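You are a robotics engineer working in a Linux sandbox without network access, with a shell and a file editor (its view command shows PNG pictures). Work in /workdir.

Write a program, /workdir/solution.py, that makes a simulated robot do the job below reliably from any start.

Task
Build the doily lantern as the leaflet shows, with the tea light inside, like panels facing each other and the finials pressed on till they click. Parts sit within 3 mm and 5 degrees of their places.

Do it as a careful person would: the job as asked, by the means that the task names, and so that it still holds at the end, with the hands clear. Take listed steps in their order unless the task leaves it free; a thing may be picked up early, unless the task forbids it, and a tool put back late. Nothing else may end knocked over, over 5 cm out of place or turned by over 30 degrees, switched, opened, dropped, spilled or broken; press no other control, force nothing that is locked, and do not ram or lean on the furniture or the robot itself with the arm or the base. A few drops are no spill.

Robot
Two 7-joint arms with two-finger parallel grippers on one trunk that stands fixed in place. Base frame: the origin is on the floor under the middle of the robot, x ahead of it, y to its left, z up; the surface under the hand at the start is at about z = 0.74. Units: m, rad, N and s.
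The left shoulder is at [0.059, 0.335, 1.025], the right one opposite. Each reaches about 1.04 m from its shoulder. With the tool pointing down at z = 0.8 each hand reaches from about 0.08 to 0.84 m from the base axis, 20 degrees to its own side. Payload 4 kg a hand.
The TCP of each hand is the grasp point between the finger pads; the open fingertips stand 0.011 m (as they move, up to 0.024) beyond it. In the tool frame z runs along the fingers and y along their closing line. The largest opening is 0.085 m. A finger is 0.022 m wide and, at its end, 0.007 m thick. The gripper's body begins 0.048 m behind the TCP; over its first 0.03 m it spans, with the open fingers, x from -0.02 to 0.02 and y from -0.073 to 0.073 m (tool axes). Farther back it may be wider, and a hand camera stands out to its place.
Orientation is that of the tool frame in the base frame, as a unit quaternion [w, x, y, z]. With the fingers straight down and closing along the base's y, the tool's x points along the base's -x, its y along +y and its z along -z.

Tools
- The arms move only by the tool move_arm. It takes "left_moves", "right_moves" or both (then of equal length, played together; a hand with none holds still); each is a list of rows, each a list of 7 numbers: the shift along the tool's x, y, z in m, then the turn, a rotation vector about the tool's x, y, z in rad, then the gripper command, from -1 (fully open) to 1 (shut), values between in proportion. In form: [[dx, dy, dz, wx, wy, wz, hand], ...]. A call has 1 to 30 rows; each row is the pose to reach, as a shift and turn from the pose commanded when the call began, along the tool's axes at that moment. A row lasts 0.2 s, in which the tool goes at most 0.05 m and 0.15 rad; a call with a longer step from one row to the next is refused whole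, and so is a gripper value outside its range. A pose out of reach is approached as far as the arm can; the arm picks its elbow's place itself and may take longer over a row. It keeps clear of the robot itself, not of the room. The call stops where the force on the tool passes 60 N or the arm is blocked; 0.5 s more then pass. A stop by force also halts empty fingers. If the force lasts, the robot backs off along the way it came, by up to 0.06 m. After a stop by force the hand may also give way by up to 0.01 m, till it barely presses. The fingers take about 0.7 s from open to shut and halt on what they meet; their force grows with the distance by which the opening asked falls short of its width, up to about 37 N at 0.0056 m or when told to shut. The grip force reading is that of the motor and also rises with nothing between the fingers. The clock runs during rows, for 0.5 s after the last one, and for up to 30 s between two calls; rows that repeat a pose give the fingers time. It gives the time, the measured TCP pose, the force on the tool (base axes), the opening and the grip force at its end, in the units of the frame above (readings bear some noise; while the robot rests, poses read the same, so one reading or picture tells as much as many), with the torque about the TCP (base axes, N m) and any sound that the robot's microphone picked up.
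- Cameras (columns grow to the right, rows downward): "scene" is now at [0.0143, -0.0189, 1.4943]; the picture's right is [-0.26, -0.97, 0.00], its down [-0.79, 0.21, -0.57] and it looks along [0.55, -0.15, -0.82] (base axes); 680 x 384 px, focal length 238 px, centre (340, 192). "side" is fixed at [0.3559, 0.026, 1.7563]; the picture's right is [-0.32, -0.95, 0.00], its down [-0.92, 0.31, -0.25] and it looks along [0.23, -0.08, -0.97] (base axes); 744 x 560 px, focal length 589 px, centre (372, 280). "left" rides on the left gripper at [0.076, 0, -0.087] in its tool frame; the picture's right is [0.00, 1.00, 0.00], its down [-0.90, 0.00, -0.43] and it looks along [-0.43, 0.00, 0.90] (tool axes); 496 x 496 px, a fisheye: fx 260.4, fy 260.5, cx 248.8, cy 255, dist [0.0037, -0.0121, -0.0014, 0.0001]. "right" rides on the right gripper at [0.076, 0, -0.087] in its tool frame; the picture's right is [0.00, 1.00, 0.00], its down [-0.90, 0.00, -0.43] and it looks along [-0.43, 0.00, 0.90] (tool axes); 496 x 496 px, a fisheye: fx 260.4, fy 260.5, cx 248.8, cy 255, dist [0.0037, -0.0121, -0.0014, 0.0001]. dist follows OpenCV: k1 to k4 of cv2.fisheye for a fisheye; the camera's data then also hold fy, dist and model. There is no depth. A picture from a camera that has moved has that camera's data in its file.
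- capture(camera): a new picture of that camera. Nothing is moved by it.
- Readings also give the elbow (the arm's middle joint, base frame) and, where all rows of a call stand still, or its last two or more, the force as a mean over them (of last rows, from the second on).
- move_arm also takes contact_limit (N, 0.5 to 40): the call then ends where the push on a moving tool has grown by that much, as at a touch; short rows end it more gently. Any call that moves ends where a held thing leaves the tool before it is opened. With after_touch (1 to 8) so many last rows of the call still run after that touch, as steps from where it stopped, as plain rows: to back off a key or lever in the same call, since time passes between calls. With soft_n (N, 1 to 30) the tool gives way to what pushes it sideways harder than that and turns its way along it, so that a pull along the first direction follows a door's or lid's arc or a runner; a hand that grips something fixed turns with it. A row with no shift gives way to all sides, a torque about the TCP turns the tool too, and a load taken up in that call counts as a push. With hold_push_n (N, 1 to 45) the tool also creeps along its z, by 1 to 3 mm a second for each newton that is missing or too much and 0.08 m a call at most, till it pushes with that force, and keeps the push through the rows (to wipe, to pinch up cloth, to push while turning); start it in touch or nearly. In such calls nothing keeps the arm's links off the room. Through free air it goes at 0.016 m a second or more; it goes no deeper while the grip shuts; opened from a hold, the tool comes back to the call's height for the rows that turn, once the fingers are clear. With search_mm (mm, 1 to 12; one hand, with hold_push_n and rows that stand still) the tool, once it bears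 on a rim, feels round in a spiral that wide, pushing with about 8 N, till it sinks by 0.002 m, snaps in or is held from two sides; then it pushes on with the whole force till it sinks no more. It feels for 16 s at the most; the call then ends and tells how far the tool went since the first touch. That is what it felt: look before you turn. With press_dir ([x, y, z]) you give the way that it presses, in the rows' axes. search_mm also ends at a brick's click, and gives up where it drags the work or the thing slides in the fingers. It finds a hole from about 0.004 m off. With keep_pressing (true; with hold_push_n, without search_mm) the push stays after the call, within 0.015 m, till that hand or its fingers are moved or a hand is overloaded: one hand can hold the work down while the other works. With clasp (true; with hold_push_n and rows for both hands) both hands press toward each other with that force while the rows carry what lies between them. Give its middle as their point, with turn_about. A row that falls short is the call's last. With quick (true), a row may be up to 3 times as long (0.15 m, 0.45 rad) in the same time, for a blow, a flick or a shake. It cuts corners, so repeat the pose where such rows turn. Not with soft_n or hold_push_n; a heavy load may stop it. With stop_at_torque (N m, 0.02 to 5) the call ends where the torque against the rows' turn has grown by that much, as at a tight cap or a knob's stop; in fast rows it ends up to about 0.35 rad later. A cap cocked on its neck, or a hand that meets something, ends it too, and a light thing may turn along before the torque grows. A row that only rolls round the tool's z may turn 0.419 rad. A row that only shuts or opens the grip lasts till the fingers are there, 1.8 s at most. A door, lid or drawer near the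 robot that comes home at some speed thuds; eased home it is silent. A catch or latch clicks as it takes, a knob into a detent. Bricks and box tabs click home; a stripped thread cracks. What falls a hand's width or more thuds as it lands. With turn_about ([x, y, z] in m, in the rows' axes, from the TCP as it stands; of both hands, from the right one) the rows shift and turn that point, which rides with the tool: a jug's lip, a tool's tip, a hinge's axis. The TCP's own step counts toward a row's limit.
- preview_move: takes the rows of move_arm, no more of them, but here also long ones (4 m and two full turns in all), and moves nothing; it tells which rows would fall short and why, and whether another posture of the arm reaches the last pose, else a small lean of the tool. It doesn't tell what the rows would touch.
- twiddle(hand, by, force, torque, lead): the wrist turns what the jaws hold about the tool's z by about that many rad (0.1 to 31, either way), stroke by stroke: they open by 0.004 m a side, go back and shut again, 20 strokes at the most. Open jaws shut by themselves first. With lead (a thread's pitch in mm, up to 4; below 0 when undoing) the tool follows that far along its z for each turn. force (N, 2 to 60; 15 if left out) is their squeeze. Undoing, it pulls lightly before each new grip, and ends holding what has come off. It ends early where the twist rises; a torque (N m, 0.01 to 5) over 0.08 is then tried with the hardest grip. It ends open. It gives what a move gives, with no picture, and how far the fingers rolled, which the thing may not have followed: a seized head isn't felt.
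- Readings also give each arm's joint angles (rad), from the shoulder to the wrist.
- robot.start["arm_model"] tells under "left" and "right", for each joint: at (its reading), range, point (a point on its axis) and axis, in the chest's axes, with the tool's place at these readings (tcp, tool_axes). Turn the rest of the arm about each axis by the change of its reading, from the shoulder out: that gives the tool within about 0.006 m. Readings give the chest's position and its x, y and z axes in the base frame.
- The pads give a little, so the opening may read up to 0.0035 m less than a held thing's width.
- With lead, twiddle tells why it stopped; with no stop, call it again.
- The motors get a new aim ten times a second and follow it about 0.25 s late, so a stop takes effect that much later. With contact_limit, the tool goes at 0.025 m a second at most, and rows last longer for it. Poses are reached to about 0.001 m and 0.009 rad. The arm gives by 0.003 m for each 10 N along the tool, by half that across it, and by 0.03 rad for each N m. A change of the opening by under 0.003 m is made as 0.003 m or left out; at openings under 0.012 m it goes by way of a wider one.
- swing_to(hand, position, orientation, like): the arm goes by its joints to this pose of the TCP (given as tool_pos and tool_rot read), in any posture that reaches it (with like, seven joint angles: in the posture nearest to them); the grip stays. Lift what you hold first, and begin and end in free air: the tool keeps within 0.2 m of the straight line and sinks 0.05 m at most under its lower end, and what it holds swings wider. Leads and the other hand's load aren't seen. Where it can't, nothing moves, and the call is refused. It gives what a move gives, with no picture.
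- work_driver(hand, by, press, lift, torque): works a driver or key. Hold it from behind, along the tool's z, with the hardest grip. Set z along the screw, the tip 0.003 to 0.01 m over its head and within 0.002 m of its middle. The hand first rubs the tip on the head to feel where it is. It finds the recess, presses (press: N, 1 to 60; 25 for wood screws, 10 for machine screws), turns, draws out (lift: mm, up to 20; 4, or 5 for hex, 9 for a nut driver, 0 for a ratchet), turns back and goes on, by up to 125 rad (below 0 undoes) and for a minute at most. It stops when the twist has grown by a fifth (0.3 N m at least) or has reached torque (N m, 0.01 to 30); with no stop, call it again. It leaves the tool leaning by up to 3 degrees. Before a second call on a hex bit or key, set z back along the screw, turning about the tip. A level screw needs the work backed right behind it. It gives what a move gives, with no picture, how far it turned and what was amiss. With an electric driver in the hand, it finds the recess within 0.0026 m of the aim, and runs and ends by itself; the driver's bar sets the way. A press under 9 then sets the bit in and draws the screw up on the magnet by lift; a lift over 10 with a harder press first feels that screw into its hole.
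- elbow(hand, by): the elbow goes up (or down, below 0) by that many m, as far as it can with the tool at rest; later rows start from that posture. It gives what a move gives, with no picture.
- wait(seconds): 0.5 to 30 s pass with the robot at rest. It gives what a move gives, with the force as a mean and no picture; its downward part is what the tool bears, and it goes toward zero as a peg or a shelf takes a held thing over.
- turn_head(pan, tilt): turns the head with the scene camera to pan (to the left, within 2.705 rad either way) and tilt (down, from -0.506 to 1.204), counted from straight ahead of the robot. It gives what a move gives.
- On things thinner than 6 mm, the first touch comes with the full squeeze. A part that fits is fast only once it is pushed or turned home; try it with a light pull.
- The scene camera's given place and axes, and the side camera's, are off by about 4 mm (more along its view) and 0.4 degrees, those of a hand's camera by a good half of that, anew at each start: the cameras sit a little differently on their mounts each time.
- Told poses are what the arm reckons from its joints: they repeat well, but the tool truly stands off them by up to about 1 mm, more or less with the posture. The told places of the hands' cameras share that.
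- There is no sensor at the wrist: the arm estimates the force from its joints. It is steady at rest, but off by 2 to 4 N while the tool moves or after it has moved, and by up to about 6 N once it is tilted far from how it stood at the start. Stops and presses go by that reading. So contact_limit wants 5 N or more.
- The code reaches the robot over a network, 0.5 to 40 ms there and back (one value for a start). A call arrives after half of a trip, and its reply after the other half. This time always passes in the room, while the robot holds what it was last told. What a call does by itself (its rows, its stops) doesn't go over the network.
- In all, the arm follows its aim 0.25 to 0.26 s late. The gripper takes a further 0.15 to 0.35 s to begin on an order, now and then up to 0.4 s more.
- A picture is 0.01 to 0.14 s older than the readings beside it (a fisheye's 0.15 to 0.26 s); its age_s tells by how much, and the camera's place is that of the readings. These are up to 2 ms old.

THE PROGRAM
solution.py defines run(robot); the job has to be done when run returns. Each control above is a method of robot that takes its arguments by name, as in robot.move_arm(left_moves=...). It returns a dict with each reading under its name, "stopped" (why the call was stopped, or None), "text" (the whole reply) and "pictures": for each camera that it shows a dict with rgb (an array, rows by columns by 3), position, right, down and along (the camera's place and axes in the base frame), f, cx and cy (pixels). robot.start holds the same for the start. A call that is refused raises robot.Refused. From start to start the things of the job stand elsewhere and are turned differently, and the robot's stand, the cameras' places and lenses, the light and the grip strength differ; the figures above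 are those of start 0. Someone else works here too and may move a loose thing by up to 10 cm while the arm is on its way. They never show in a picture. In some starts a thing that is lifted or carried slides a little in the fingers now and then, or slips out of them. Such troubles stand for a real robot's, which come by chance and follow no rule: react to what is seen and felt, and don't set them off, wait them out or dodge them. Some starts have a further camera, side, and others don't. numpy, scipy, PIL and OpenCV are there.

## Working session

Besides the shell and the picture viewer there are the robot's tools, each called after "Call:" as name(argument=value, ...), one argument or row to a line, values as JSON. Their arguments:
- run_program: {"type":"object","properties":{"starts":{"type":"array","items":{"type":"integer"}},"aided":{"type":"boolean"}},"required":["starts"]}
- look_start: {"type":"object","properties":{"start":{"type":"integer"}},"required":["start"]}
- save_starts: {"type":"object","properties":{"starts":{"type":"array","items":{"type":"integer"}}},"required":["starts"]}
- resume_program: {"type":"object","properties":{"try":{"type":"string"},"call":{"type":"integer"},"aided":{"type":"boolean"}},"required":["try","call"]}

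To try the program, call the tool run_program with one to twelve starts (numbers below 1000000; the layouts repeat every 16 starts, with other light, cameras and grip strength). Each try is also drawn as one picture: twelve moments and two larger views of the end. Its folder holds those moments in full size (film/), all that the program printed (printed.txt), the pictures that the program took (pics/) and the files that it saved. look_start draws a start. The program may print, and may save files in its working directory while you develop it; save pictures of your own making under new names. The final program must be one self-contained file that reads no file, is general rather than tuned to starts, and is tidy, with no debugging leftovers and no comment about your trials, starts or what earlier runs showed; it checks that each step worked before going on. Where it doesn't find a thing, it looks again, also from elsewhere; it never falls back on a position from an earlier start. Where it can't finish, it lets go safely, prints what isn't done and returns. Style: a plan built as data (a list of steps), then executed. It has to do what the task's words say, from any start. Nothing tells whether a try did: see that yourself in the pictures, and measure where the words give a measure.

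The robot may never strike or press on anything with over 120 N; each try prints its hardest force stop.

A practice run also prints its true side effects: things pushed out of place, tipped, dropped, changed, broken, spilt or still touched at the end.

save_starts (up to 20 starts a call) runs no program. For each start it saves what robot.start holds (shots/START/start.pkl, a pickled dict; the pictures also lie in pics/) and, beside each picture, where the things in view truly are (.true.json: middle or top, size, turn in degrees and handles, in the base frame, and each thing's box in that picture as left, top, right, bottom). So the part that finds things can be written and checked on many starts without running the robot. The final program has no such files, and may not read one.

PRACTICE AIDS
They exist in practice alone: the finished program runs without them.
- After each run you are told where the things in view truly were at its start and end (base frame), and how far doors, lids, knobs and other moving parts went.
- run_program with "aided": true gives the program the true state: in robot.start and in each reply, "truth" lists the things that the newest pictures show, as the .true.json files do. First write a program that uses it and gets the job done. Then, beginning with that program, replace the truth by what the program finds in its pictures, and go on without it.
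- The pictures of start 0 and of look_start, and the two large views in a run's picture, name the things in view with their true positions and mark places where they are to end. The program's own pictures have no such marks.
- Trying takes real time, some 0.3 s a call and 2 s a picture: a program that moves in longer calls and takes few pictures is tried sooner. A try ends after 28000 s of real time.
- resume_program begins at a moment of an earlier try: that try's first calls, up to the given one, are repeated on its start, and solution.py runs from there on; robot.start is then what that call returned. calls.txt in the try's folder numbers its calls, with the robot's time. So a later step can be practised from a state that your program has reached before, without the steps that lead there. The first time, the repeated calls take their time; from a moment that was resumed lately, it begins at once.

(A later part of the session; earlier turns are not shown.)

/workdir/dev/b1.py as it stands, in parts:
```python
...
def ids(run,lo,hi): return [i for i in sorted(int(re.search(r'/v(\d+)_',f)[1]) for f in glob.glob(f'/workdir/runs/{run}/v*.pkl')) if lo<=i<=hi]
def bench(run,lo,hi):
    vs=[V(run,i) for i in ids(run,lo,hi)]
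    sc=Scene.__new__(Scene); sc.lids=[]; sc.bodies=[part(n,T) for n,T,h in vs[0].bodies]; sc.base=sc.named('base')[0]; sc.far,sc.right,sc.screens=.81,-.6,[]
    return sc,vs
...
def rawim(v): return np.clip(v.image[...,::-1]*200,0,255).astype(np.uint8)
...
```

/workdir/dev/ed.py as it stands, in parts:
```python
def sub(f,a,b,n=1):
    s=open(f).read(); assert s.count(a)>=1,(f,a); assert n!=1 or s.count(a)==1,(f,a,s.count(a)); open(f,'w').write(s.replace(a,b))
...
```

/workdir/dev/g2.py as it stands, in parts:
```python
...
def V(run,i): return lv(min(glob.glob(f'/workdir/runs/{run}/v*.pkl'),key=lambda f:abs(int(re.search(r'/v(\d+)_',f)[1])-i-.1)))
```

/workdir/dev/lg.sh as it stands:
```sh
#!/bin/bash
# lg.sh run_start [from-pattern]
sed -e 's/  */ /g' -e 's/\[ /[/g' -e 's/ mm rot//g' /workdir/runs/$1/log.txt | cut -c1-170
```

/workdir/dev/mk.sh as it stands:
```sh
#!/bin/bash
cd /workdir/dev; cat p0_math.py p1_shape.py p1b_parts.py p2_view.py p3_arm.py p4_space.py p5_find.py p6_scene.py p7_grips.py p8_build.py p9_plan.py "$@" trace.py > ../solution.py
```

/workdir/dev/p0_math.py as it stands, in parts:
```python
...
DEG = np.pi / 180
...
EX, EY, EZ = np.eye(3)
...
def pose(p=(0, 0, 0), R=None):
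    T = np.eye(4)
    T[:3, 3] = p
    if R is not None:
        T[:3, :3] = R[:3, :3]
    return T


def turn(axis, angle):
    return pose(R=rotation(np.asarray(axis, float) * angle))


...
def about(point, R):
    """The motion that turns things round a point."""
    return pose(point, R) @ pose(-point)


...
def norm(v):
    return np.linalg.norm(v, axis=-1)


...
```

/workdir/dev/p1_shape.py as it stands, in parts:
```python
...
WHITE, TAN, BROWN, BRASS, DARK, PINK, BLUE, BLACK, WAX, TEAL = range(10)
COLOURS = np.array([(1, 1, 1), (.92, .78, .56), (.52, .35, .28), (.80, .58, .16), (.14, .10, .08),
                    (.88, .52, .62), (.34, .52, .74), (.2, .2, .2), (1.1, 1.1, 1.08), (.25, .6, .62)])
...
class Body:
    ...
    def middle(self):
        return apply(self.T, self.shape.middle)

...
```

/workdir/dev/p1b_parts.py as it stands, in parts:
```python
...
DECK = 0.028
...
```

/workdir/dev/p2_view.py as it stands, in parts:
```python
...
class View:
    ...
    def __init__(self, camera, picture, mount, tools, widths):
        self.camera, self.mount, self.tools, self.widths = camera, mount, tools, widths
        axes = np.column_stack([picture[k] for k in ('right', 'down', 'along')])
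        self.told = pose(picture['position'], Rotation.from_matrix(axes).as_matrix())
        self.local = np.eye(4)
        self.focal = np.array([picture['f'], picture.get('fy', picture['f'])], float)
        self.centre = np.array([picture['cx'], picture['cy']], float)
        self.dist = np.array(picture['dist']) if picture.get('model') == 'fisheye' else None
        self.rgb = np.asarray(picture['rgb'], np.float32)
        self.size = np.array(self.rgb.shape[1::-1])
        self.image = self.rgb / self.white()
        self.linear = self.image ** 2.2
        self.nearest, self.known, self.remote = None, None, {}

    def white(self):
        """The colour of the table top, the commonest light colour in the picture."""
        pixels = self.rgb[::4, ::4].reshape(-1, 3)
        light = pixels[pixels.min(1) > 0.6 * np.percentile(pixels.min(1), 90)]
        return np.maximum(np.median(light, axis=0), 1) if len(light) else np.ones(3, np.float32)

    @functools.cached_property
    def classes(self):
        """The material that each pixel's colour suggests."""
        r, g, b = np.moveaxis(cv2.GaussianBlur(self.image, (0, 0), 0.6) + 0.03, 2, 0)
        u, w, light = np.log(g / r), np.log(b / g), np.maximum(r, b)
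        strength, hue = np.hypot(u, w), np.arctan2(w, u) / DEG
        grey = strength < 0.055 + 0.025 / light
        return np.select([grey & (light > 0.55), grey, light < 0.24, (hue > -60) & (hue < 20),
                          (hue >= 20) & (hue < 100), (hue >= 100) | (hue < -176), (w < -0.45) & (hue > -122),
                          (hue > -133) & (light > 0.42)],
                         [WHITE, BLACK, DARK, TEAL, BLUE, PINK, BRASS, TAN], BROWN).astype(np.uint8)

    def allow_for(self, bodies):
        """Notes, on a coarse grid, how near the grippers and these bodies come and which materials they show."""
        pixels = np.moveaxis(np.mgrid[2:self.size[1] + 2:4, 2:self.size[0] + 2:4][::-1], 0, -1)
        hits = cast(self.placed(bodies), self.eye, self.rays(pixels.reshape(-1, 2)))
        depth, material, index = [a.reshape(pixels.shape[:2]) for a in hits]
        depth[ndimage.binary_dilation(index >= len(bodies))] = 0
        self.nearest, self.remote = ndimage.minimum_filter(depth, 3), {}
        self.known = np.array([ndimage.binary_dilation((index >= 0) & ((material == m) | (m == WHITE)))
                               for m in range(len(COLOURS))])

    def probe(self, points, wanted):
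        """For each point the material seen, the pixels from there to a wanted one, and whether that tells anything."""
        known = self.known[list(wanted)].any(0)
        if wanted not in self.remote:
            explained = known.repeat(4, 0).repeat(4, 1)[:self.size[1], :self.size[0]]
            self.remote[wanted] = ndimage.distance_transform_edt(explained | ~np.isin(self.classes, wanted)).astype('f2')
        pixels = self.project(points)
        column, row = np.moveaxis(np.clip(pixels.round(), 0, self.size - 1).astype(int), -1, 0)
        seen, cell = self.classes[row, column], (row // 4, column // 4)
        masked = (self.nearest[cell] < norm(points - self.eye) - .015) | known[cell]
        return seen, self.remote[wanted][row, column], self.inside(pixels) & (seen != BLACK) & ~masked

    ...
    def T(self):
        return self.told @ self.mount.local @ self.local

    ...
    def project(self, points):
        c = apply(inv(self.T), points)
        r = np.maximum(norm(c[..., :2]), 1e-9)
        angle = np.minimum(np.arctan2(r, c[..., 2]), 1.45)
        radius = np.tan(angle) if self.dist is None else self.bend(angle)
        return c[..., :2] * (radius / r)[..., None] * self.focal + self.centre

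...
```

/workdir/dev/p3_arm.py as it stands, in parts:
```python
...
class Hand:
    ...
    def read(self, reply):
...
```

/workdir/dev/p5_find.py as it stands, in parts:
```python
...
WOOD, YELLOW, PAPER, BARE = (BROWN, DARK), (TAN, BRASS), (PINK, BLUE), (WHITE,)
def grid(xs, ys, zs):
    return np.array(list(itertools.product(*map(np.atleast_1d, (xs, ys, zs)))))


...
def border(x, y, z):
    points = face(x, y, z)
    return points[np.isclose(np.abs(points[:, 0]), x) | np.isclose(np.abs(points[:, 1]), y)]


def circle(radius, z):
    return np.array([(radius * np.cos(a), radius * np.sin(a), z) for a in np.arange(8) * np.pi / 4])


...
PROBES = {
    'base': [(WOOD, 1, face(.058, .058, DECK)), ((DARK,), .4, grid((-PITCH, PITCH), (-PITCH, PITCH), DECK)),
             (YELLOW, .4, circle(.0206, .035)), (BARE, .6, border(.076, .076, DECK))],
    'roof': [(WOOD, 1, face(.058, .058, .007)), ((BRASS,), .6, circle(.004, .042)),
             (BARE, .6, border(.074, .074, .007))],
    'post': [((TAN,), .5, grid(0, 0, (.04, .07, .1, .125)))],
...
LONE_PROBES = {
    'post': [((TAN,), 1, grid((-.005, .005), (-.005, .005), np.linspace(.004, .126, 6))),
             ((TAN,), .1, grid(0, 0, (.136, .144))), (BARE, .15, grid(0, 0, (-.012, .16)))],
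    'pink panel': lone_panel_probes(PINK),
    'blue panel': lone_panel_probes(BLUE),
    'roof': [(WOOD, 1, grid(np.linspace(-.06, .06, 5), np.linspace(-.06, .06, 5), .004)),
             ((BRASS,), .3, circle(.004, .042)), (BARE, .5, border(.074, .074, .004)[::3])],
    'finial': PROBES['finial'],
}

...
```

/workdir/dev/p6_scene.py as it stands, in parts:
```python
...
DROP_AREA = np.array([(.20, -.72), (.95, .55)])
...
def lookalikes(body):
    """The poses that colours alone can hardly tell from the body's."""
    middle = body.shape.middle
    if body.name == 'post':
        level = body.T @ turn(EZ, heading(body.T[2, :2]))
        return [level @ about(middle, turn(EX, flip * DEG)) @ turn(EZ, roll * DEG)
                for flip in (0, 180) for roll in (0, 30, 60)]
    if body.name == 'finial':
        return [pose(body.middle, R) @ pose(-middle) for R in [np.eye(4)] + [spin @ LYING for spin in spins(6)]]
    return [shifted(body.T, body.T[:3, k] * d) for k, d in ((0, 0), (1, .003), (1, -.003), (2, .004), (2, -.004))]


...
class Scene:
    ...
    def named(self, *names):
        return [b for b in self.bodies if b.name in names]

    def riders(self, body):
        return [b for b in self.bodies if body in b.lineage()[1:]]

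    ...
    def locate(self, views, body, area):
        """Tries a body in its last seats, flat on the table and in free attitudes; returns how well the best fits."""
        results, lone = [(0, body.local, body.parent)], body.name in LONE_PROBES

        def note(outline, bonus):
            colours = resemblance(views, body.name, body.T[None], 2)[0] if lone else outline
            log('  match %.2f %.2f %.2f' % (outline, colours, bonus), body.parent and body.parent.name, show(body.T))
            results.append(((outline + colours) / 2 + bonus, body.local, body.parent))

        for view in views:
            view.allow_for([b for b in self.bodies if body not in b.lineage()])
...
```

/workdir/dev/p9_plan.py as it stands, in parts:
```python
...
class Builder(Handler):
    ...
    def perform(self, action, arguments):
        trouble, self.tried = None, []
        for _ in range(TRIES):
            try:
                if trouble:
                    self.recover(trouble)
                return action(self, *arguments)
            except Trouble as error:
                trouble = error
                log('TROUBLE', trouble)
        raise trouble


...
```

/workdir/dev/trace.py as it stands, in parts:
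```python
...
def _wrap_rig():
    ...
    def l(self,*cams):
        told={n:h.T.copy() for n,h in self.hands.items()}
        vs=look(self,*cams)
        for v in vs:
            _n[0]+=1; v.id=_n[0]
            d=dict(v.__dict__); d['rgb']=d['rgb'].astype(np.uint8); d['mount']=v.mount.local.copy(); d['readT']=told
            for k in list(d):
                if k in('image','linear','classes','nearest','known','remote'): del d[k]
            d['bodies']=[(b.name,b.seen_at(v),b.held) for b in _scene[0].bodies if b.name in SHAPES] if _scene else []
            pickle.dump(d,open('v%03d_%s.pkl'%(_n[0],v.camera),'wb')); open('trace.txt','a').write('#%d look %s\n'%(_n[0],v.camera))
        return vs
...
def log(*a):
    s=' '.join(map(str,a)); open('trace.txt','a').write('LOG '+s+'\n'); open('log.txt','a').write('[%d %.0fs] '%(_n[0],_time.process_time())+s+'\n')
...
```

```bash
cd /workdir; ls runs | tail -9; for s in 4 10 11; do echo "--- $s"; tail -c 600 runs/021_start$s/printed.txt; dev/lg.sh 021_start$s | grep -E 'INJECT|TROUBLE|refound|drag|placed' | cut -c1-150 | tail -12; tail -2 runs/021_start$s/trace.txt | cut -c1-200; done; free -m
```

```text
020_start8
021_start0
021_start10
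021_start11
021_start13
021_start15
021_start3
021_start4
021_start5
--- 4
[281 60s] refound tea light [0.577 -0.028 0.786] [576.55 -27.63 767.62] [-0.24 0.12 0.17] 0.51
[289 61s] refound tea light [0.576 -0.028 0.785] [575.94 -28.03 766.31] [-0.15 0.01 0.16] 0.47
[310 97s] refound tea light [0.823 0.494 0.759] [822.53 493.69 740. ] [-0. 0. -2.02] 0.54
[317 98s] refound tea light [0.823 0.496 0.758] [823.09 495.82 739.99] [-0. -0. -2.22] 0.41
[317 98s] TROUBLE the tea light was not found again
[328 128s] refound tea light [0.577 -0.028 0.786] [576.64 -27.93 767.64] [-0.19 0.11 0.16] 0.44
[336 129s] refound tea light [0.577 -0.029 0.785] [576.85 -29.04 766.68] [0.1 0.23 0.18] 0.44
[357 132s] refound tea light [0.822 0.494 0.759] [821.52 494.23 740.01] [-0. 0. -1.98] 0.51
[364 134s] refound tea light [0.824 0.496 0.758] [823.59 495.56 739.96] [0. -0. -2.02] 0.43
[364 134s] TROUBLE the tea light was not found again
[375 135s] refound tea light [0.577 -0.028 0.786] [576.52 -27.61 767.1 ] [-0.22 0.1 0.16] 0.48
[383 136s] refound tea light [0.576 -0.029 0.785] [575.79 -28.98 766.55] [0.07 0.05 0.16] 0.44
#401 look right
#402 t=1316 R swing   -> p=[519.8, -197.7, 966.2] F=[-1.9, -0.2, -0.9] w=84.8 g=0.0 armgap min [528, 627, 583, 612] end [588, 627, 606, 612]
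--- 10
[134 27s] refound base [0.556 0.006 0.936] [558.22 9.22 918.37] [7.56 -8.22 28.94] 0.00
[134 27s] TROUBLE the base was not found again
[146 28s] refound base [0.556 0.006 0.936] [558.22 9.22 918.37] [7.56 -8.22 28.94] 0.00
[166 31s] refound base [0.244 0.355 0.758] [244.02 355.34 740.03] [0. 0.02 0.03] 0.00
[166 31s] TROUBLE the base was not found again
[178 32s] refound base [0.556 0.006 0.936] [558.22 9.22 918.37] [7.56 -8.22 28.94] 0.00
[198 35s] refound base [0.556 0.006 0.936] [558.22 9.22 918.37] [7.56 -8.22 28.94] 0.00
[198 35s] TROUBLE the base was not found again
[210 37s] refound base [0.556 0.006 0.936] [558.22 9.22 918.37] [7.56 -8.22 28.94] 0.00
[230 40s] refound base [0.244 0.361 0.758] [243.87 361.35 740.03] [0. 0.02 0.04] 0.01
[230 40s] TROUBLE the base was not found again
[242 41s] refound base [0.556 0.006 0.936] [558.22 9.22 918.37] [7.56 -8.22 28.94] 0.00
#243 t=752 L swing   -> p=[499.6, 110.9, 1051.0] F=[0.7, 1.2, -2.0] w=85.3 g=0.1 armgap min [456, 492, 471, 490] end [456, 492, 471, 490]
#244 look left
--- 11
[229 40s] refound tea light [0.441 -0.046 0.787] [440.75 -46.15 768. ] [0.25 -0.02 0.01] 0.46
[236 41s] refound tea light [0.441 -0.047 0.787] [441.03 -46.63 768.12] [0.24 0.1 0.01] 0.49
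[257 44s] refound tea light [0.876 0.442 0.758] [876.16 441.94 740. ] [-0. -0. -1.9] 0.48
[264 58s] refound tea light [0.442 -0.047 0.786] [441.49 -46.74 767.56] [0.17 0.12 0.01] 0.43
[264 58s] TROUBLE the tea light was not found again
[276 59s] refound tea light [0.441 -0.046 0.787] [441.07 -45.77 768.01] [0.19 0.06 0.02] 0.40
[283 60s] refound tea light [0.441 -0.046 0.786] [441.04 -45.82 767.22] [0.14 0.12 0.02] 0.46
[304 110s] refound tea light [0.877 0.442 0.759] [877.3 442.01 740.02] [-0. 0. 3.89] 0.47
[311 111s] refound tea light [0.854 0.459 0.759] [853.64 458.88 740.01] [0. 0. 0.07] 0.40
[311 111s] TROUBLE the tea light was not found again
[323 112s] refound tea light [0.441 -0.045 0.786] [440.77 -45.13 767.94] [0.02 -0.01 0.01] 0.44
[330 113s] refound tea light [0.441 -0.047 0.786] [441.24 -46.62 767.73] [0.21 0.06 0.02] 0.47
#335 look left
#336 t=1002 L swing   -> p=[551.6, 82.6, 1048.8] F=[1.5, -0.2, -0.8] w=85.0 g=0.1 armgap min [437, 452, 444, 449] end [519, 519, 516, 509]
               total        used        free      shared  buff/cache   available
Mem:            3984         363        3616          13         234        3620
Swap:              0           0           0
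```

```bash
cd /workdir; for s in 0 3 13; do echo "--- $s"; dev/lg.sh 021_start$s | grep -E 'INJECT|TROUBLE|refound|drag|placed|==' | grep -v "refound tea" | cut -c1-130 | awk '{k=$3 $4 $5; if (k!=p) print; p=k}' | grep -v -E "placed post|stand a post|make room|choose|find the" | head -48; done;  for s in 4 5 10 11; do echo "--- $s"; dev/lg.sh 021_start$s | grep -E -A3 'INJECT' | grep -E "INJECT" | cut -c1-150; done
```

```text
--- 0
[36 16s] INJECT drop finial [0.467 -0.319 0.785]
[39 16s] TROUBLE the finial slipped out of the fingers
[49 17s] refound finial [0.455 -0.276 0.748] [457.49 -265.86 747.93] [78.91 62.52 -78.9 ] 0.91
[65 20s] INJECT drop finial [0.464 -0.345 0.784]
[68 20s] TROUBLE the finial slipped out of the fingers
[78 21s] refound finial [0.437 -0.283 0.748] [430.91 -274.22 747.92] [42.3 82.61 -42.3 ] 0.89
[94 23s] INJECT drop finial [0.456 -0.292 0.784]
[97 23s] TROUBLE the finial slipped out of the fingers
[107 25s] refound finial [0.486 -0.391 0.748] [489.2 -401.6 748. ] [-81.57 60.41 81.57] 0.93
[113 26s] refound finial [0.485 -0.392 0.748] [487.17 -402.75 747.57] [-76.84 64.08 76.83] 0.92
[113 26s] == set the base within reach
[123 27s] INJECT drop base [0.525 -0.114 0.795]
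[126 27s] TROUBLE the base slipped out of the fingers
[137 28s] refound base [0.526 -0.115 0.758] [525.82 -115.08 740.46] [-0.03 0.01 8.74] 0.85
[153 30s] == put the tea light in the ring
[164 33s] INJECT drop tea light [0.396 -0.053 0.808]
[167 33s] TROUBLE the tea light slipped out of the fingers
[190 37s] INJECT drop tea light [0.425 -0.063 0.822]
[193 37s] TROUBLE the tea light slipped out of the fingers
[601 220s] == lay the roof on the pins
[612 221s] INJECT drop roof [0.597 -0.318 0.893]
[615 221s] TROUBLE the roof slipped out of the fingers
[625 224s] refound roof [0.599 -0.314 0.773] [601.87 -312.53 749.16] [6.95 -3.65 -57.17] 0.88
[641 229s] INJECT drop roof [0.595 -0.235 0.962]
[644 229s] TROUBLE the roof slipped out of the fingers
[659 232s] refound roof [0.595 -0.24 0.785] [597.18 -234.71 761.6 ] [11.48 -6.84 16.79] 0.80
[698 239s] placed roof 0.93 [-0.39 0.37 0.87] [0.03 0.07 0.08] 
[698 239s] == press on a finial
[732 243s] placed finial 0.45 [0.11 -0.3 1.46] [0.19 0.14 -0.05] 
[746 243s] == press on a finial
[775 246s] placed finial 0.71 [0.37 -0.06 2.4 ] [-0.06 0.12 -0. ] 
[785 247s] == take the hands away
--- 3
[34 15s] INJECT drop finial [0.504 -0.382 0.787]
[37 15s] TROUBLE the finial slipped out of the fingers
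[47 16s] refound finial [0.58 -0.388 0.748] [591.28 -388.14 748.06] [126.42 1.88 -126.43] 0.93
[65 20s] INJECT drop finial [0.513 0.021 0.805]
[68 20s] TROUBLE the finial slipped out of the fingers
[79 21s] refound finial [0.46 -0.062 0.751] [459.75 -61.69 740.04] [0. -0. 0.98] 0.98
[97 27s] INJECT drop finial [0.508 -0.333 0.79 ]
[100 27s] TROUBLE the finial slipped out of the fingers
[110 28s] refound finial [0.508 -0.332 0.751] [508.12 -332.06 740.06] [0. 0. -0.21] 0.93
[119 34s] TROUBLE the finial lies another way round
[139 43s] == set the base within reach
[150 44s] INJECT drop base [0.505 -0.133 0.797]
[153 44s] TROUBLE the base slipped out of the fingers
[164 45s] refound base [0.505 -0.135 0.758] [504.62 -135. 740.55] [0.01 -0.01 25.5 ] 0.86
[180 47s] == put the tea light in the ring
[190 49s] INJECT drop tea light [0.527 -0.19 0.825]
[193 49s] TROUBLE the tea light slipped out of the fingers
[647 211s] == lay the roof on the pins
[660 212s] INJECT drop roof [0.552 -0.169 0.954]
[663 212s] TROUBLE the roof slipped out of the fingers
[676 215s] refound roof [0.617 -0.137 0.765] [617.35 -136.56 740.64] [0.02 -0.01 44.7 ] 0.94
[686 219s] TROUBLE the roof slipped out of the fingers
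[696 221s] refound roof [0.618 -0.137 0.765] [618.41 -136.71 740.73] [-0.02 -0.05 -46.27] 0.95
[713 226s] INJECT drop roof [0.538 -0.138 1.005]
[716 226s] TROUBLE the roof slipped out of the fingers
[731 229s] refound roof [0.556 -0.096 0.78 ] [551.07 -95.99 756.11] [6.98 9.51 77.45] 0.86
[764 234s] placed roof 0.88 [0.01 -0.13 0.71] [0.23 0.08 -0.09] 
[764 234s] == press on a finial
[800 240s] placed finial 0.51 [0.05 -0.27 1.66] [0.25 0.04 -0.05] 
[810 240s] == press on a finial
[842 245s] placed finial 0.50 [-0.77 -0.17 -0.1 ] [-0.07 -0.23 -0.06] 
[851 245s] == take the hands away
--- 13
[24 14s] == set the base within reach
[35 15s] INJECT drop base [0.452 -0.044 0.796]
[38 15s] TROUBLE the base slipped out of the fingers
[49 16s] refound base [0.452 -0.043 0.758] [452.34 -43.36 740.53] [0.03 -0.03 0.31] 0.91
[49 16s] == put the tea light in the ring
[59 20s] INJECT drop tea light [0.481 -0.13 0.813]
[62 20s] TROUBLE the tea light slipped out of the fingers
[93 25s] INJECT drop tea light [0.461 -0.069 0.823]
[96 25s] TROUBLE the tea light slipped out of the fingers
[134 30s] placed tea light 0.90 [-0.21 -0.24 0.58] [0.23 -0.22 0.01] 
[274 42s] == lay the roof on the pins
[287 43s] INJECT drop roof [0.587 -0.092 0.971]
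[290 43s] TROUBLE the roof slipped out of the fingers
[303 60s] refound roof [0.625 -0.089 0.777] [629.33 -91.66 753.82] [-14.45 4.34 146.79] 0.90
[314 63s] INJECT drop roof [0.517 -0.069 0.958]
[317 63s] TROUBLE the roof slipped out of the fingers
[329 66s] refound roof [0.597 -0.111 0.764] [594.75 -124. 783.7 ] [-145.33 11.79 -3.94] 0.85
[329 73s] drag right [-0. -0.09 0. ] [591.95 -142.02 795.27] [127.28 -127.28 -0. ] 0.36823777574233024
[335 73s] dragged [90.08 -0.45 -6.53] [-0.08 0.24 -0.16] [1.3 -1.2 -1.7]
[345 112s] refound roof [0.593 -0.133 0.797] [595.06 -119.33 777.35] [24.23 -28.45 78.68] 0.70
[351 116s] refound roof [0.597 -0.11 0.763] [594.65 -123.33 782.95] [12.63 169.35 52.22] 0.80
[351 118s] drag right [-0. -0.09 0. ] [591.84 -141.36 794.52] [127.28 -127.28 -0. ] 0.3622425279148688
[356 118s] dragged [90.14 -0.36 -7.48] [-0.08 0.08 -0.16] [2.4 -1. 0.1]
[366 153s] refound roof [0.597 -0.11 0.764] [594.47 -123.29 783.49] [12.5 168.6 52.98] 0.76
[372 158s] refound roof [0.596 -0.11 0.763] [594.46 -123.42 783.22] [-116.43 -100.36 -36.05] 0.81
[372 161s] drag right [-0. -0.09 0. ] [591.84 -141.44 794.8 ] [127.28 -127.28 -0. ] 0.3645411727552957
[377 161s] dragged [90.26 -0.06 -7.3 ] [0.08 0.08 -0.16] [1.4 -1.4 -0.9]
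[387 164s] refound roof [0.597 -0.109 0.763] [594.71 -122.88 783.27] [-98.94 114.32 30.7 ] 0.81
[393 172s] drag right [-0. -0.09 0. ] [591.99 -141.1 794.75] [127.28 -127.28 -0. ] 0.3647015226607924
[398 172s] dragged [90.5 -0.01 -7.05] [-0.08 0.24 -0.16] [0.4 -1.6 0.2]
[408 176s] refound roof [0.597 -0.11 0.763] [594.92 -122.93 783.12] [-99.27 114.17 30.77] 0.82
[414 181s] TROUBLE no roof can be brought to its place
[415 185s] drag right [-0. -0.09 0. ] [592.21 -141.18 794.75] [127.28 -127.28 -0. ] 0.36250662256686456
[420 221s] dragged [90.32 0.51 -7.35] [-0.16 0.16 -0.16] [0.8 -0.6 -1.2]
[430 224s] refound roof [0.597 -0.109 0.763] [595.09 -122.65 783.15] [-99.75 113.88 30.9 ] 0.83
[436 232s] drag right [-0. -0.09 0. ] [592.55 -140.75 794.95] [127.28 -127.28 -0. ] 0.3641761641946506
[441 232s] dragged [89.75 0.35 -7.45] [-0.24 -0.08 0.08] [1.6 -0.2 0.8]
[451 236s] refound roof [0.597 -0.109 0.764] [595.13 -122.6 783.77] [10.6 169.72 52.5 ] 0.78
[457 243s] drag right [-0. -0.09 0. ] [592.84 -140.6 795.24] [127.28 -127.28 -0. ] 0.36562308754890627
[462 244s] dragged [90.2 -0.06 -6.66] [0. 0.16 -0.16] [1.8 0.9 1.2]
[472 247s] refound roof [0.597 -0.108 0.763] [595.51 -121.83 782.66] [-115.17 -101.78 -35.89] 0.81
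[478 255s] drag right [-0. -0.09 0. ] [593.41 -140.09 794.54] [127.28 -127.28 -0. ] 0.3606292138724777
[483 255s] dragged [90.11 0.41 -6.56] [-0.16 0. -0.32] [1.2 0.1 0.2]
[493 258s] refound roof [0.597 -0.108 0.763] [595.67 -121.68 783.24] [-114.53 -102.05 -35.53] 0.81
[499 263s] TROUBLE no roof can be brought to its place
[500 267s] drag right [-0. -0.09 0. ] [593.82 -140.03 794.31] [127.28 -127.28 -0. ] 0.35748900679839124
[505 267s] dragged [90.27 -0.08 -7.39] [-0.08 -0.08 -0.16] [0.7 0.9 -0.7]
[515 271s] refound roof [0.597 -0.108 0.763] [595.79 -121.63 782.85] [9.31 169.64 52.17] 0.81
--- 4
[36 15s] INJECT drop base [0.595 -0.053 0.79 ]
[78 20s] INJECT drop tea light [0.545 -0.014 0.824]
--- 5
[37 15s] INJECT drop base [0.403 0.024 0.79 ]
[78 20s] INJECT drop tea light [0.586 0.051 0.81 ]
[104 24s] INJECT drop tea light [0.457 -0.04 0.827]
--- 10
[36 16s] INJECT drop finial [0.512 -0.21 0.784]
[66 19s] INJECT drop base [0.557 0.006 0.936]
--- 11
[35 15s] INJECT drop base [0.423 -0.049 0.792]
[74 20s] INJECT drop tea light [0.444 -0.06 0.83 ]
```

```bash
cd /workdir/dev; cat > /tmp/y.py <<'E'
exec(open('/workdir/dev/b1.py').read())
C=[('021_start0',194,230,(.373,-.024,.753)),('021_start3',194,230,(.527,.045,.759)),('021_start4',82,120,(.537,-.02,.79)),('021_start5',108,140,(.467,-.039,.786)),('021_start11',78,110,(.444,-.06,.793)),('021_start10',70,110,(.58,.02,.767)),('021_start13',318,330,(.597,-.11,.763))]
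rows=[]
for run,lo,hi,p in C:
    I=ids(run,lo,hi)[:6]; print(run,I); r=[]
    for i in I:
        v=V(run,i); c=v.project(np.array(p)); h=int(np.clip((.045 if p[2]!=.767 and p[2]!=.763 else .11)*260/norm(v.eye-p),20,120))
        im=cv2.getRectSubPix(np.clip(v.rgb[...,::-1],0,255).astype(np.uint8),(2*h,2*h),tuple(map(float,c))); r.append(cv2.resize(im,(160,160),interpolation=cv2.INTER_CUBIC))
    rows.append(np.hstack(r+[r[0]*0]*(6-len(r))))
cv2.imwrite('/tmp/o.png',np.vstack(rows))
E
python /tmp/y.py; sed -n '/^#68[0-6] /p' ../runs/021_start3/trace.txt | cut -c1-220
```

```text
021_start0 [197, 200, 204, 207, 211, 213]
021_start3 [197, 200, 203, 206, 209, 212]
021_start4 [86, 90, 93, 97, 101, 104]
021_start5 [112, 115, 118, 121, 125, 128]
021_start11 [81, 85, 88, 91, 95, 98]
021_start10 [74, 78, 82, 84, 86, 88]
021_start13 [321, 325, 329]
#680 look right
#681 t=2076 R move_ n1 d=[0.2, -1.0, 4.8]  -> p=[616.5, -135.6, 824.1] F=[-0.8, -1.1, 1.3] w=40.2 g=0.0 
#682 t=2078 R move_ n7 d=[-0.0, 0.0, 30.0] {'contact_limit': 8} -> p=[617.1, -135.6, 793.8] F=[-0.1, -0.3, 1.2] w=40.2 g=0.0 
#683 t=2079 R move_ n1 d=[0.0, 0.0, 0.0]  -> p=[617.2, -135.7, 793.5] F=[0.1, -0.5, 1.0] w=21.8 g=17.5 
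#684 t=2080 R move_ n2 d=[0.0, 0.0, 0.0]  -> p=[617.2, -135.7, 793.5] F=[-0.2, -0.5, 1.1] w=21.8 g=17.9 
#685 t=2082 R move_ n5 d=[0.0, -0.0, -20.0]  -> p=[616.7, -136.1, 813.9] F=[-0.5, -0.5, -0.7] w=21.8 g=17.2 
#686 t=2084 R move_ n2 d=[0.0, -0.0, -15.0]  -> p=[616.8, -135.6, 828.9] F=[0.4, -1.0, -1.1] w=16.0 g=0.0 stopped in row 2 (right hand): the held thing left the tool; the commanded pose is now the measured one
```

View /tmp/o.png

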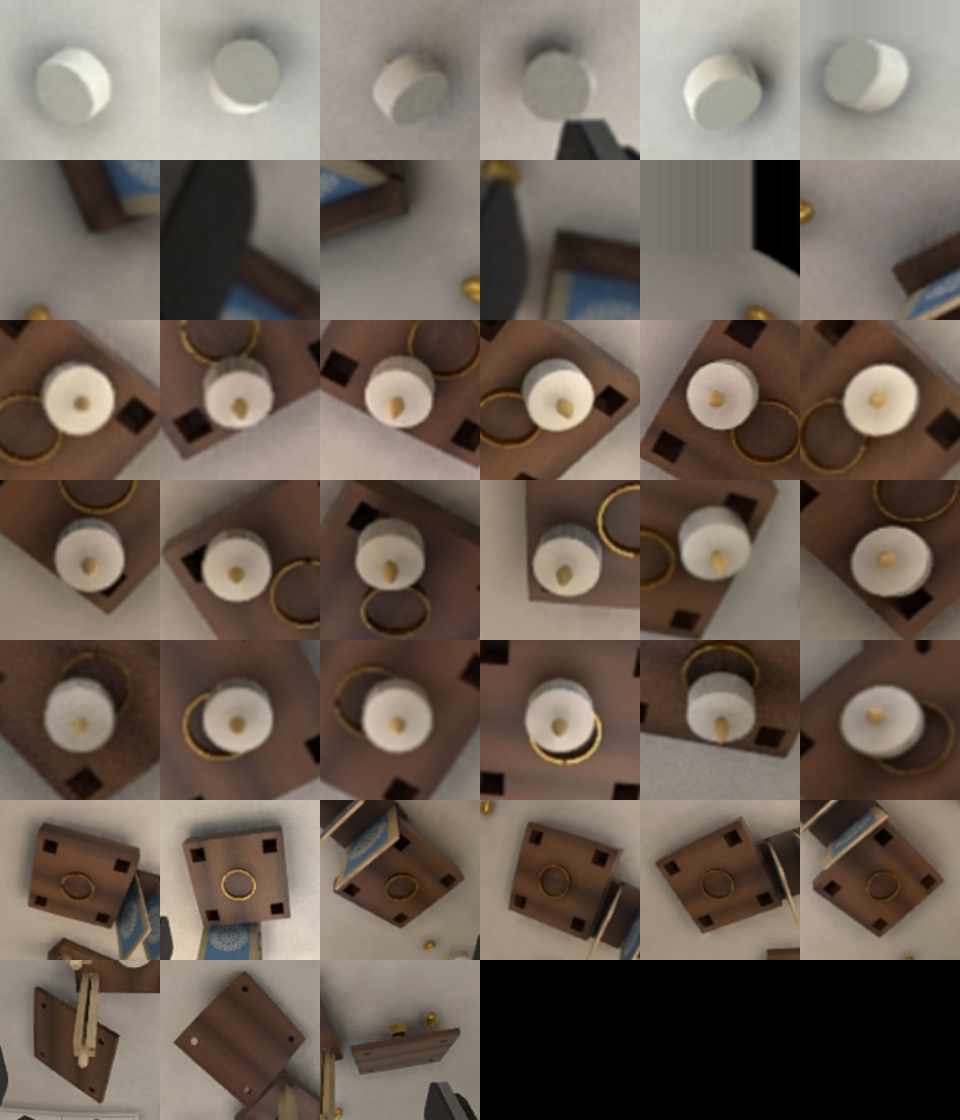

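```bash
cd /workdir/dev; cat > /tmp/y.py <<'E'
exec(open('/workdir/dev/b1.py').read())
def rims(v):
    g=np.log(cv2.GaussianBlur(v.image.mean(2),(0,0),1.0)+.1)
    dx,dy=[(cv2.Sobel(g,cv2.CV_32F,*k)*1000/8).astype(np.int16) for k in((1,0),(0,1))]
    return cv2.Canny(dx,dy,10,18,L2gradient=True)>0
rows=[]
for run,I in (('021_start0',(197,200,204)),('021_start3',(197,200,203)),('021_start3',(206,209,212))):
    r=[]
    for i in I:
        v=V(run,i); im=rawim(v).copy(); im[rims(v)]=(0,0,255); r.append(cv2.resize(im[:330],None,fx=.85,fy=.85,interpolation=cv2.INTER_AREA))
    rows.append(np.hstack(r))
cv2.imwrite('/tmp/o.png',np.vstack(rows))
E
python /tmp/y.py
```

```text
(no output)
```

View /tmp/o.png

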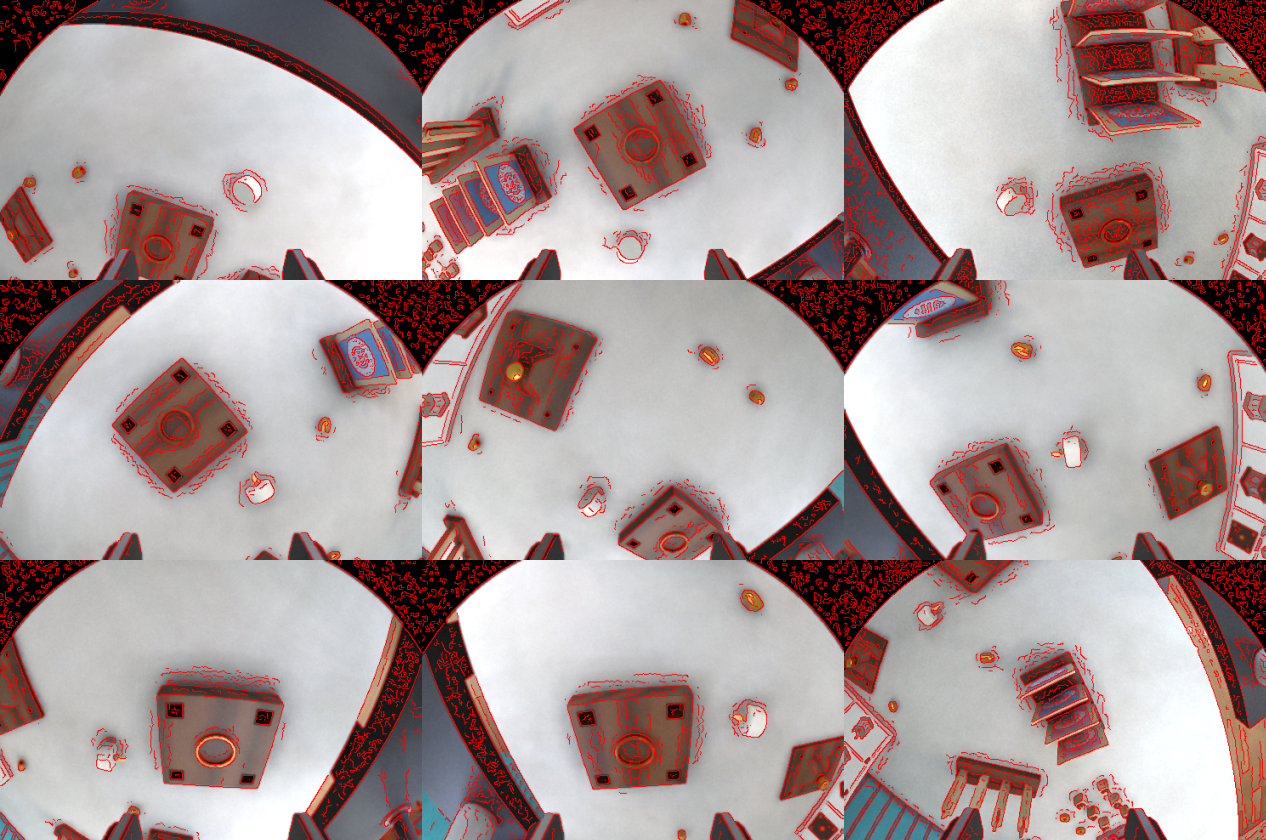

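```bash
cd /workdir/dev; mkdir -p bak3; cp p*.py bak3/; python - <<'E'
exec(open('ed.py').read())
sub('p2_view.py',"""        self.rgb = np.asarray(picture['rgb'], np.float32)
        self.size = np.array(self.rgb.shape[1::-1])
        self.image = self.rgb / self.white()
        self.linear = self.image ** 2.2
""","""        self.rgb = np.asarray(picture['rgb'], np.uint8)
        self.size = np.array(self.rgb.shape[1::-1])
        self.image = self.rgb / self.white().astype(np.float32)
""")
sub('p2_view.py',"""    def allow_for(self, bodies):""","""    @functools.cached_property
    def linear(self):
        return self.image ** 2.2

    @functools.cached_property
    def rims(self):
        \"\"\"The sharp edges in and round white, by which a white thing shows on the white table.\"\"\"
        light = np.log(self.image.mean(2) + .1)
        light = cv2.GaussianBlur(light, (0, 0), 1) - cv2.GaussianBlur(light, (0, 0), 3)
        slopes = [(125 * cv2.Sobel(light, cv2.CV_32F, *order)).astype(np.int16) for order in ((1, 0), (0, 1))]
        near_white = ndimage.binary_dilation(self.classes == WHITE, iterations=2)
        return (cv2.Canny(*slopes, 7, 14, L2gradient=True) > 0) & near_white

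    def allow_for(self, bodies):""")
sub('p2_view.py',"""                               for m in range(len(COLOURS))])
""","""                               for m in range(len(COLOURS))])
        self.known[WAX] |= ndimage.binary_dilation(index >= 0) & ndimage.binary_dilation(material == WHITE)
        self.known[WAX] |= self.known[PINK] | self.known[BLUE]
""")
sub('p2_view.py',"""            self.remote[wanted] = ndimage.distance_transform_edt(explained | ~np.isin(self.classes, wanted)).astype('f2')
""","""            marked = self.rims if wanted == (WAX,) else np.isin(self.classes, wanted)
            self.remote[wanted] = ndimage.distance_transform_edt(explained | ~marked).astype(np.float16)
""")
sub('p5_find.py',"""    'finial': PROBES['finial'],
}""","""    'base': [(WOOD, 1, grid(np.linspace(-.06, .06, 5), np.linspace(-.06, .06, 5), DECK)), *PROBES['base'][1:3],
             (BARE, .5, border(.080, .080, DECK / 2)[::3])],
    'tea light': [((WAX,), 1, np.vstack([circle(.019, 0), circle(.019, .017)])), (BARE, .6, circle(.012, .008)),
                  (YELLOW, .25, grid(0, 0, (.024, .028)))],
    'finial': PROBES['finial'],
}""")
sub('p6_scene.py',"""    if body.name == 'finial':
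        return [pose(""","""    if body.name == 'tea light':
        return [body.T @ about(EZ * .0085, turn(EX, flip * DEG)) for flip in (0, 180)]
    if body.name == 'finial':
        return [pose(""")
sub('p6_scene.py',"[(0, body.local, body.parent)], body.name in LONE_PROBES","[(0, body.local, body.parent)], body.name in LONE_PROBES and not self.riders(body)")
sub('p9_plan.py',"trouble = error\n","trouble = error.with_traceback(None)\n")
sub('trace.py',"'nearest','known','remote')","'nearest','known','remote','rims')")
E
grep -n "def lv" -A12 dbg.py; cat > /tmp/x2.py <<'E'
exec(open('/workdir/dev/b1.py').read())
CASES=[('021_start0',194,230,'tea light'),('021_start3',194,230,'tea light'),('021_start3',600,650,'tea light'),('021_start4',82,120,'tea light'),('021_start5',108,140,'tea light'),('021_start11',78,110,'tea light'),('021_start10',70,110,'base'),('021_start0',168,180,'tea light'),('021_start13',63,75,'tea light'),('021_start13',97,110,'tea light'),('021_start3',154,166,'base')]
_log=log
for run,lo,hi,n in CASES:
    sc,vs=bench(run,lo,hi); b=sc.named(n)[0]; vs=vs[:3]; print(run,[v.id for v in vs],b.middle.round(3)); t=time.time()
    log=lambda *a: _log(*a) if a[0]=='refound' or len(sys.argv)>1 else None
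    def show(T): return 'z%s'%T[:3,2].round(2)
    sc.locate(vs,b,np.clip(b.middle[:2]+np.array([[-.25],[.25]]),*DROP_AREA)); print('%.1fs'%(time.time()-t))
    pickle.dump(b.T,open('/tmp/%s_%d.pkl'%(run,lo),'wb'))
E
OMP_NUM_THREADS=1 python /tmp/x2.py
```

```text
41:def lv(f,mounts=None):
42-    d=pickle.load(open(f,'rb')); v=View.__new__(View); v.__dict__.update(d); v.rgb=v.rgb.astype(np.float32); v.local=np.eye(4)
43-    if mounts is None: v.mount=Mount(); v.mount.local=d['mount']
44-    else: v.mount=mounts.setdefault(v.camera,Mount())
45-    v.remote={}; v.image=v.rgb/v.white(); v.linear=v.image**2.2; return v
46:def lvs(run,mounts=None,lo=0,hi=9999):
47-    import glob,re
48-    fs=sorted(glob.glob(f'/workdir/runs/{run}*/v*.pkl'),key=lambda f:int(re.search(r'/v(\d+)_',f)[1]))
49-    return [lv(f,mounts) for f in fs if lo<=int(re.search(r'/v(\d+)_',f)[1])<=hi]
50-
51-class FH:
52-    def __init__(s,name,T=None): s.name=name; s.T=T
53-    def seen_at(s,v): return v.tools[s.name]
021_start0 [197, 200, 204] [ 0.425 -0.063  0.822]
refound tea light [ 0.3727 -0.0312  0.7505] z[-0.44 -0.34 -0.83] 0.56
1.5s
021_start3 [197, 200, 203] [ 0.527 -0.19   0.825]
refound tea light [ 0.5559 -0.135   0.759 ] z[-0.97  0.26  0.  ] 0.72
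1.0s
021_start3 [611, 612, 617] [ 0.527 -0.19   0.825]
refound tea light [ 0.5583 -0.1411  0.7654] z[-0.98  0.21 -0.02] 0.52
1.2s
021_start4 [86, 90, 93] [ 0.545 -0.014  0.824]
refound tea light [ 0.5366 -0.0194  0.7911] z[-0.19  0.02  0.98] 0.65
1.3s
021_start5 [112, 115, 118] [ 0.457 -0.04   0.827]
refound tea light [ 0.4632 -0.0349  0.769 ] z[-0.  0. -1.] 0.58
1.3s
021_start11 [81, 85, 88] [ 0.444 -0.06   0.83 ]
refound tea light [ 0.4442 -0.0591  0.7948] z[-0.    0.02  1.  ] 0.56
1.3s
021_start10 [74, 78, 82] [0.556 0.006 0.936]
refound base [0.5804 0.0195 0.7682] z[ 0.06 -0.15  0.99] 0.85
3.2s
021_start0 [172, 176, 180] [ 0.396 -0.053  0.808]
refound tea light [ 0.3981 -0.0472  0.7395] z[ 0.   -0.04 -1.  ] 0.51
1.0s
021_start13 [67, 71, 75] [ 0.481 -0.13   0.813]
refound tea light [ 0.4793 -0.1283  0.7602] z[0.   0.05 1.  ] 0.68
1.4s
021_start13 [100, 104, 108] [ 0.461 -0.069  0.823]
refound tea light [ 0.4171 -0.1897  0.7586] z[-0.  0.  1.] 0.83
1.4s
021_start3 [157, 160, 164] [ 0.505 -0.133  0.796]
refound base [ 0.5046 -0.135   0.7583] z[-0. -0.  1.] 0.95
3.1s
```

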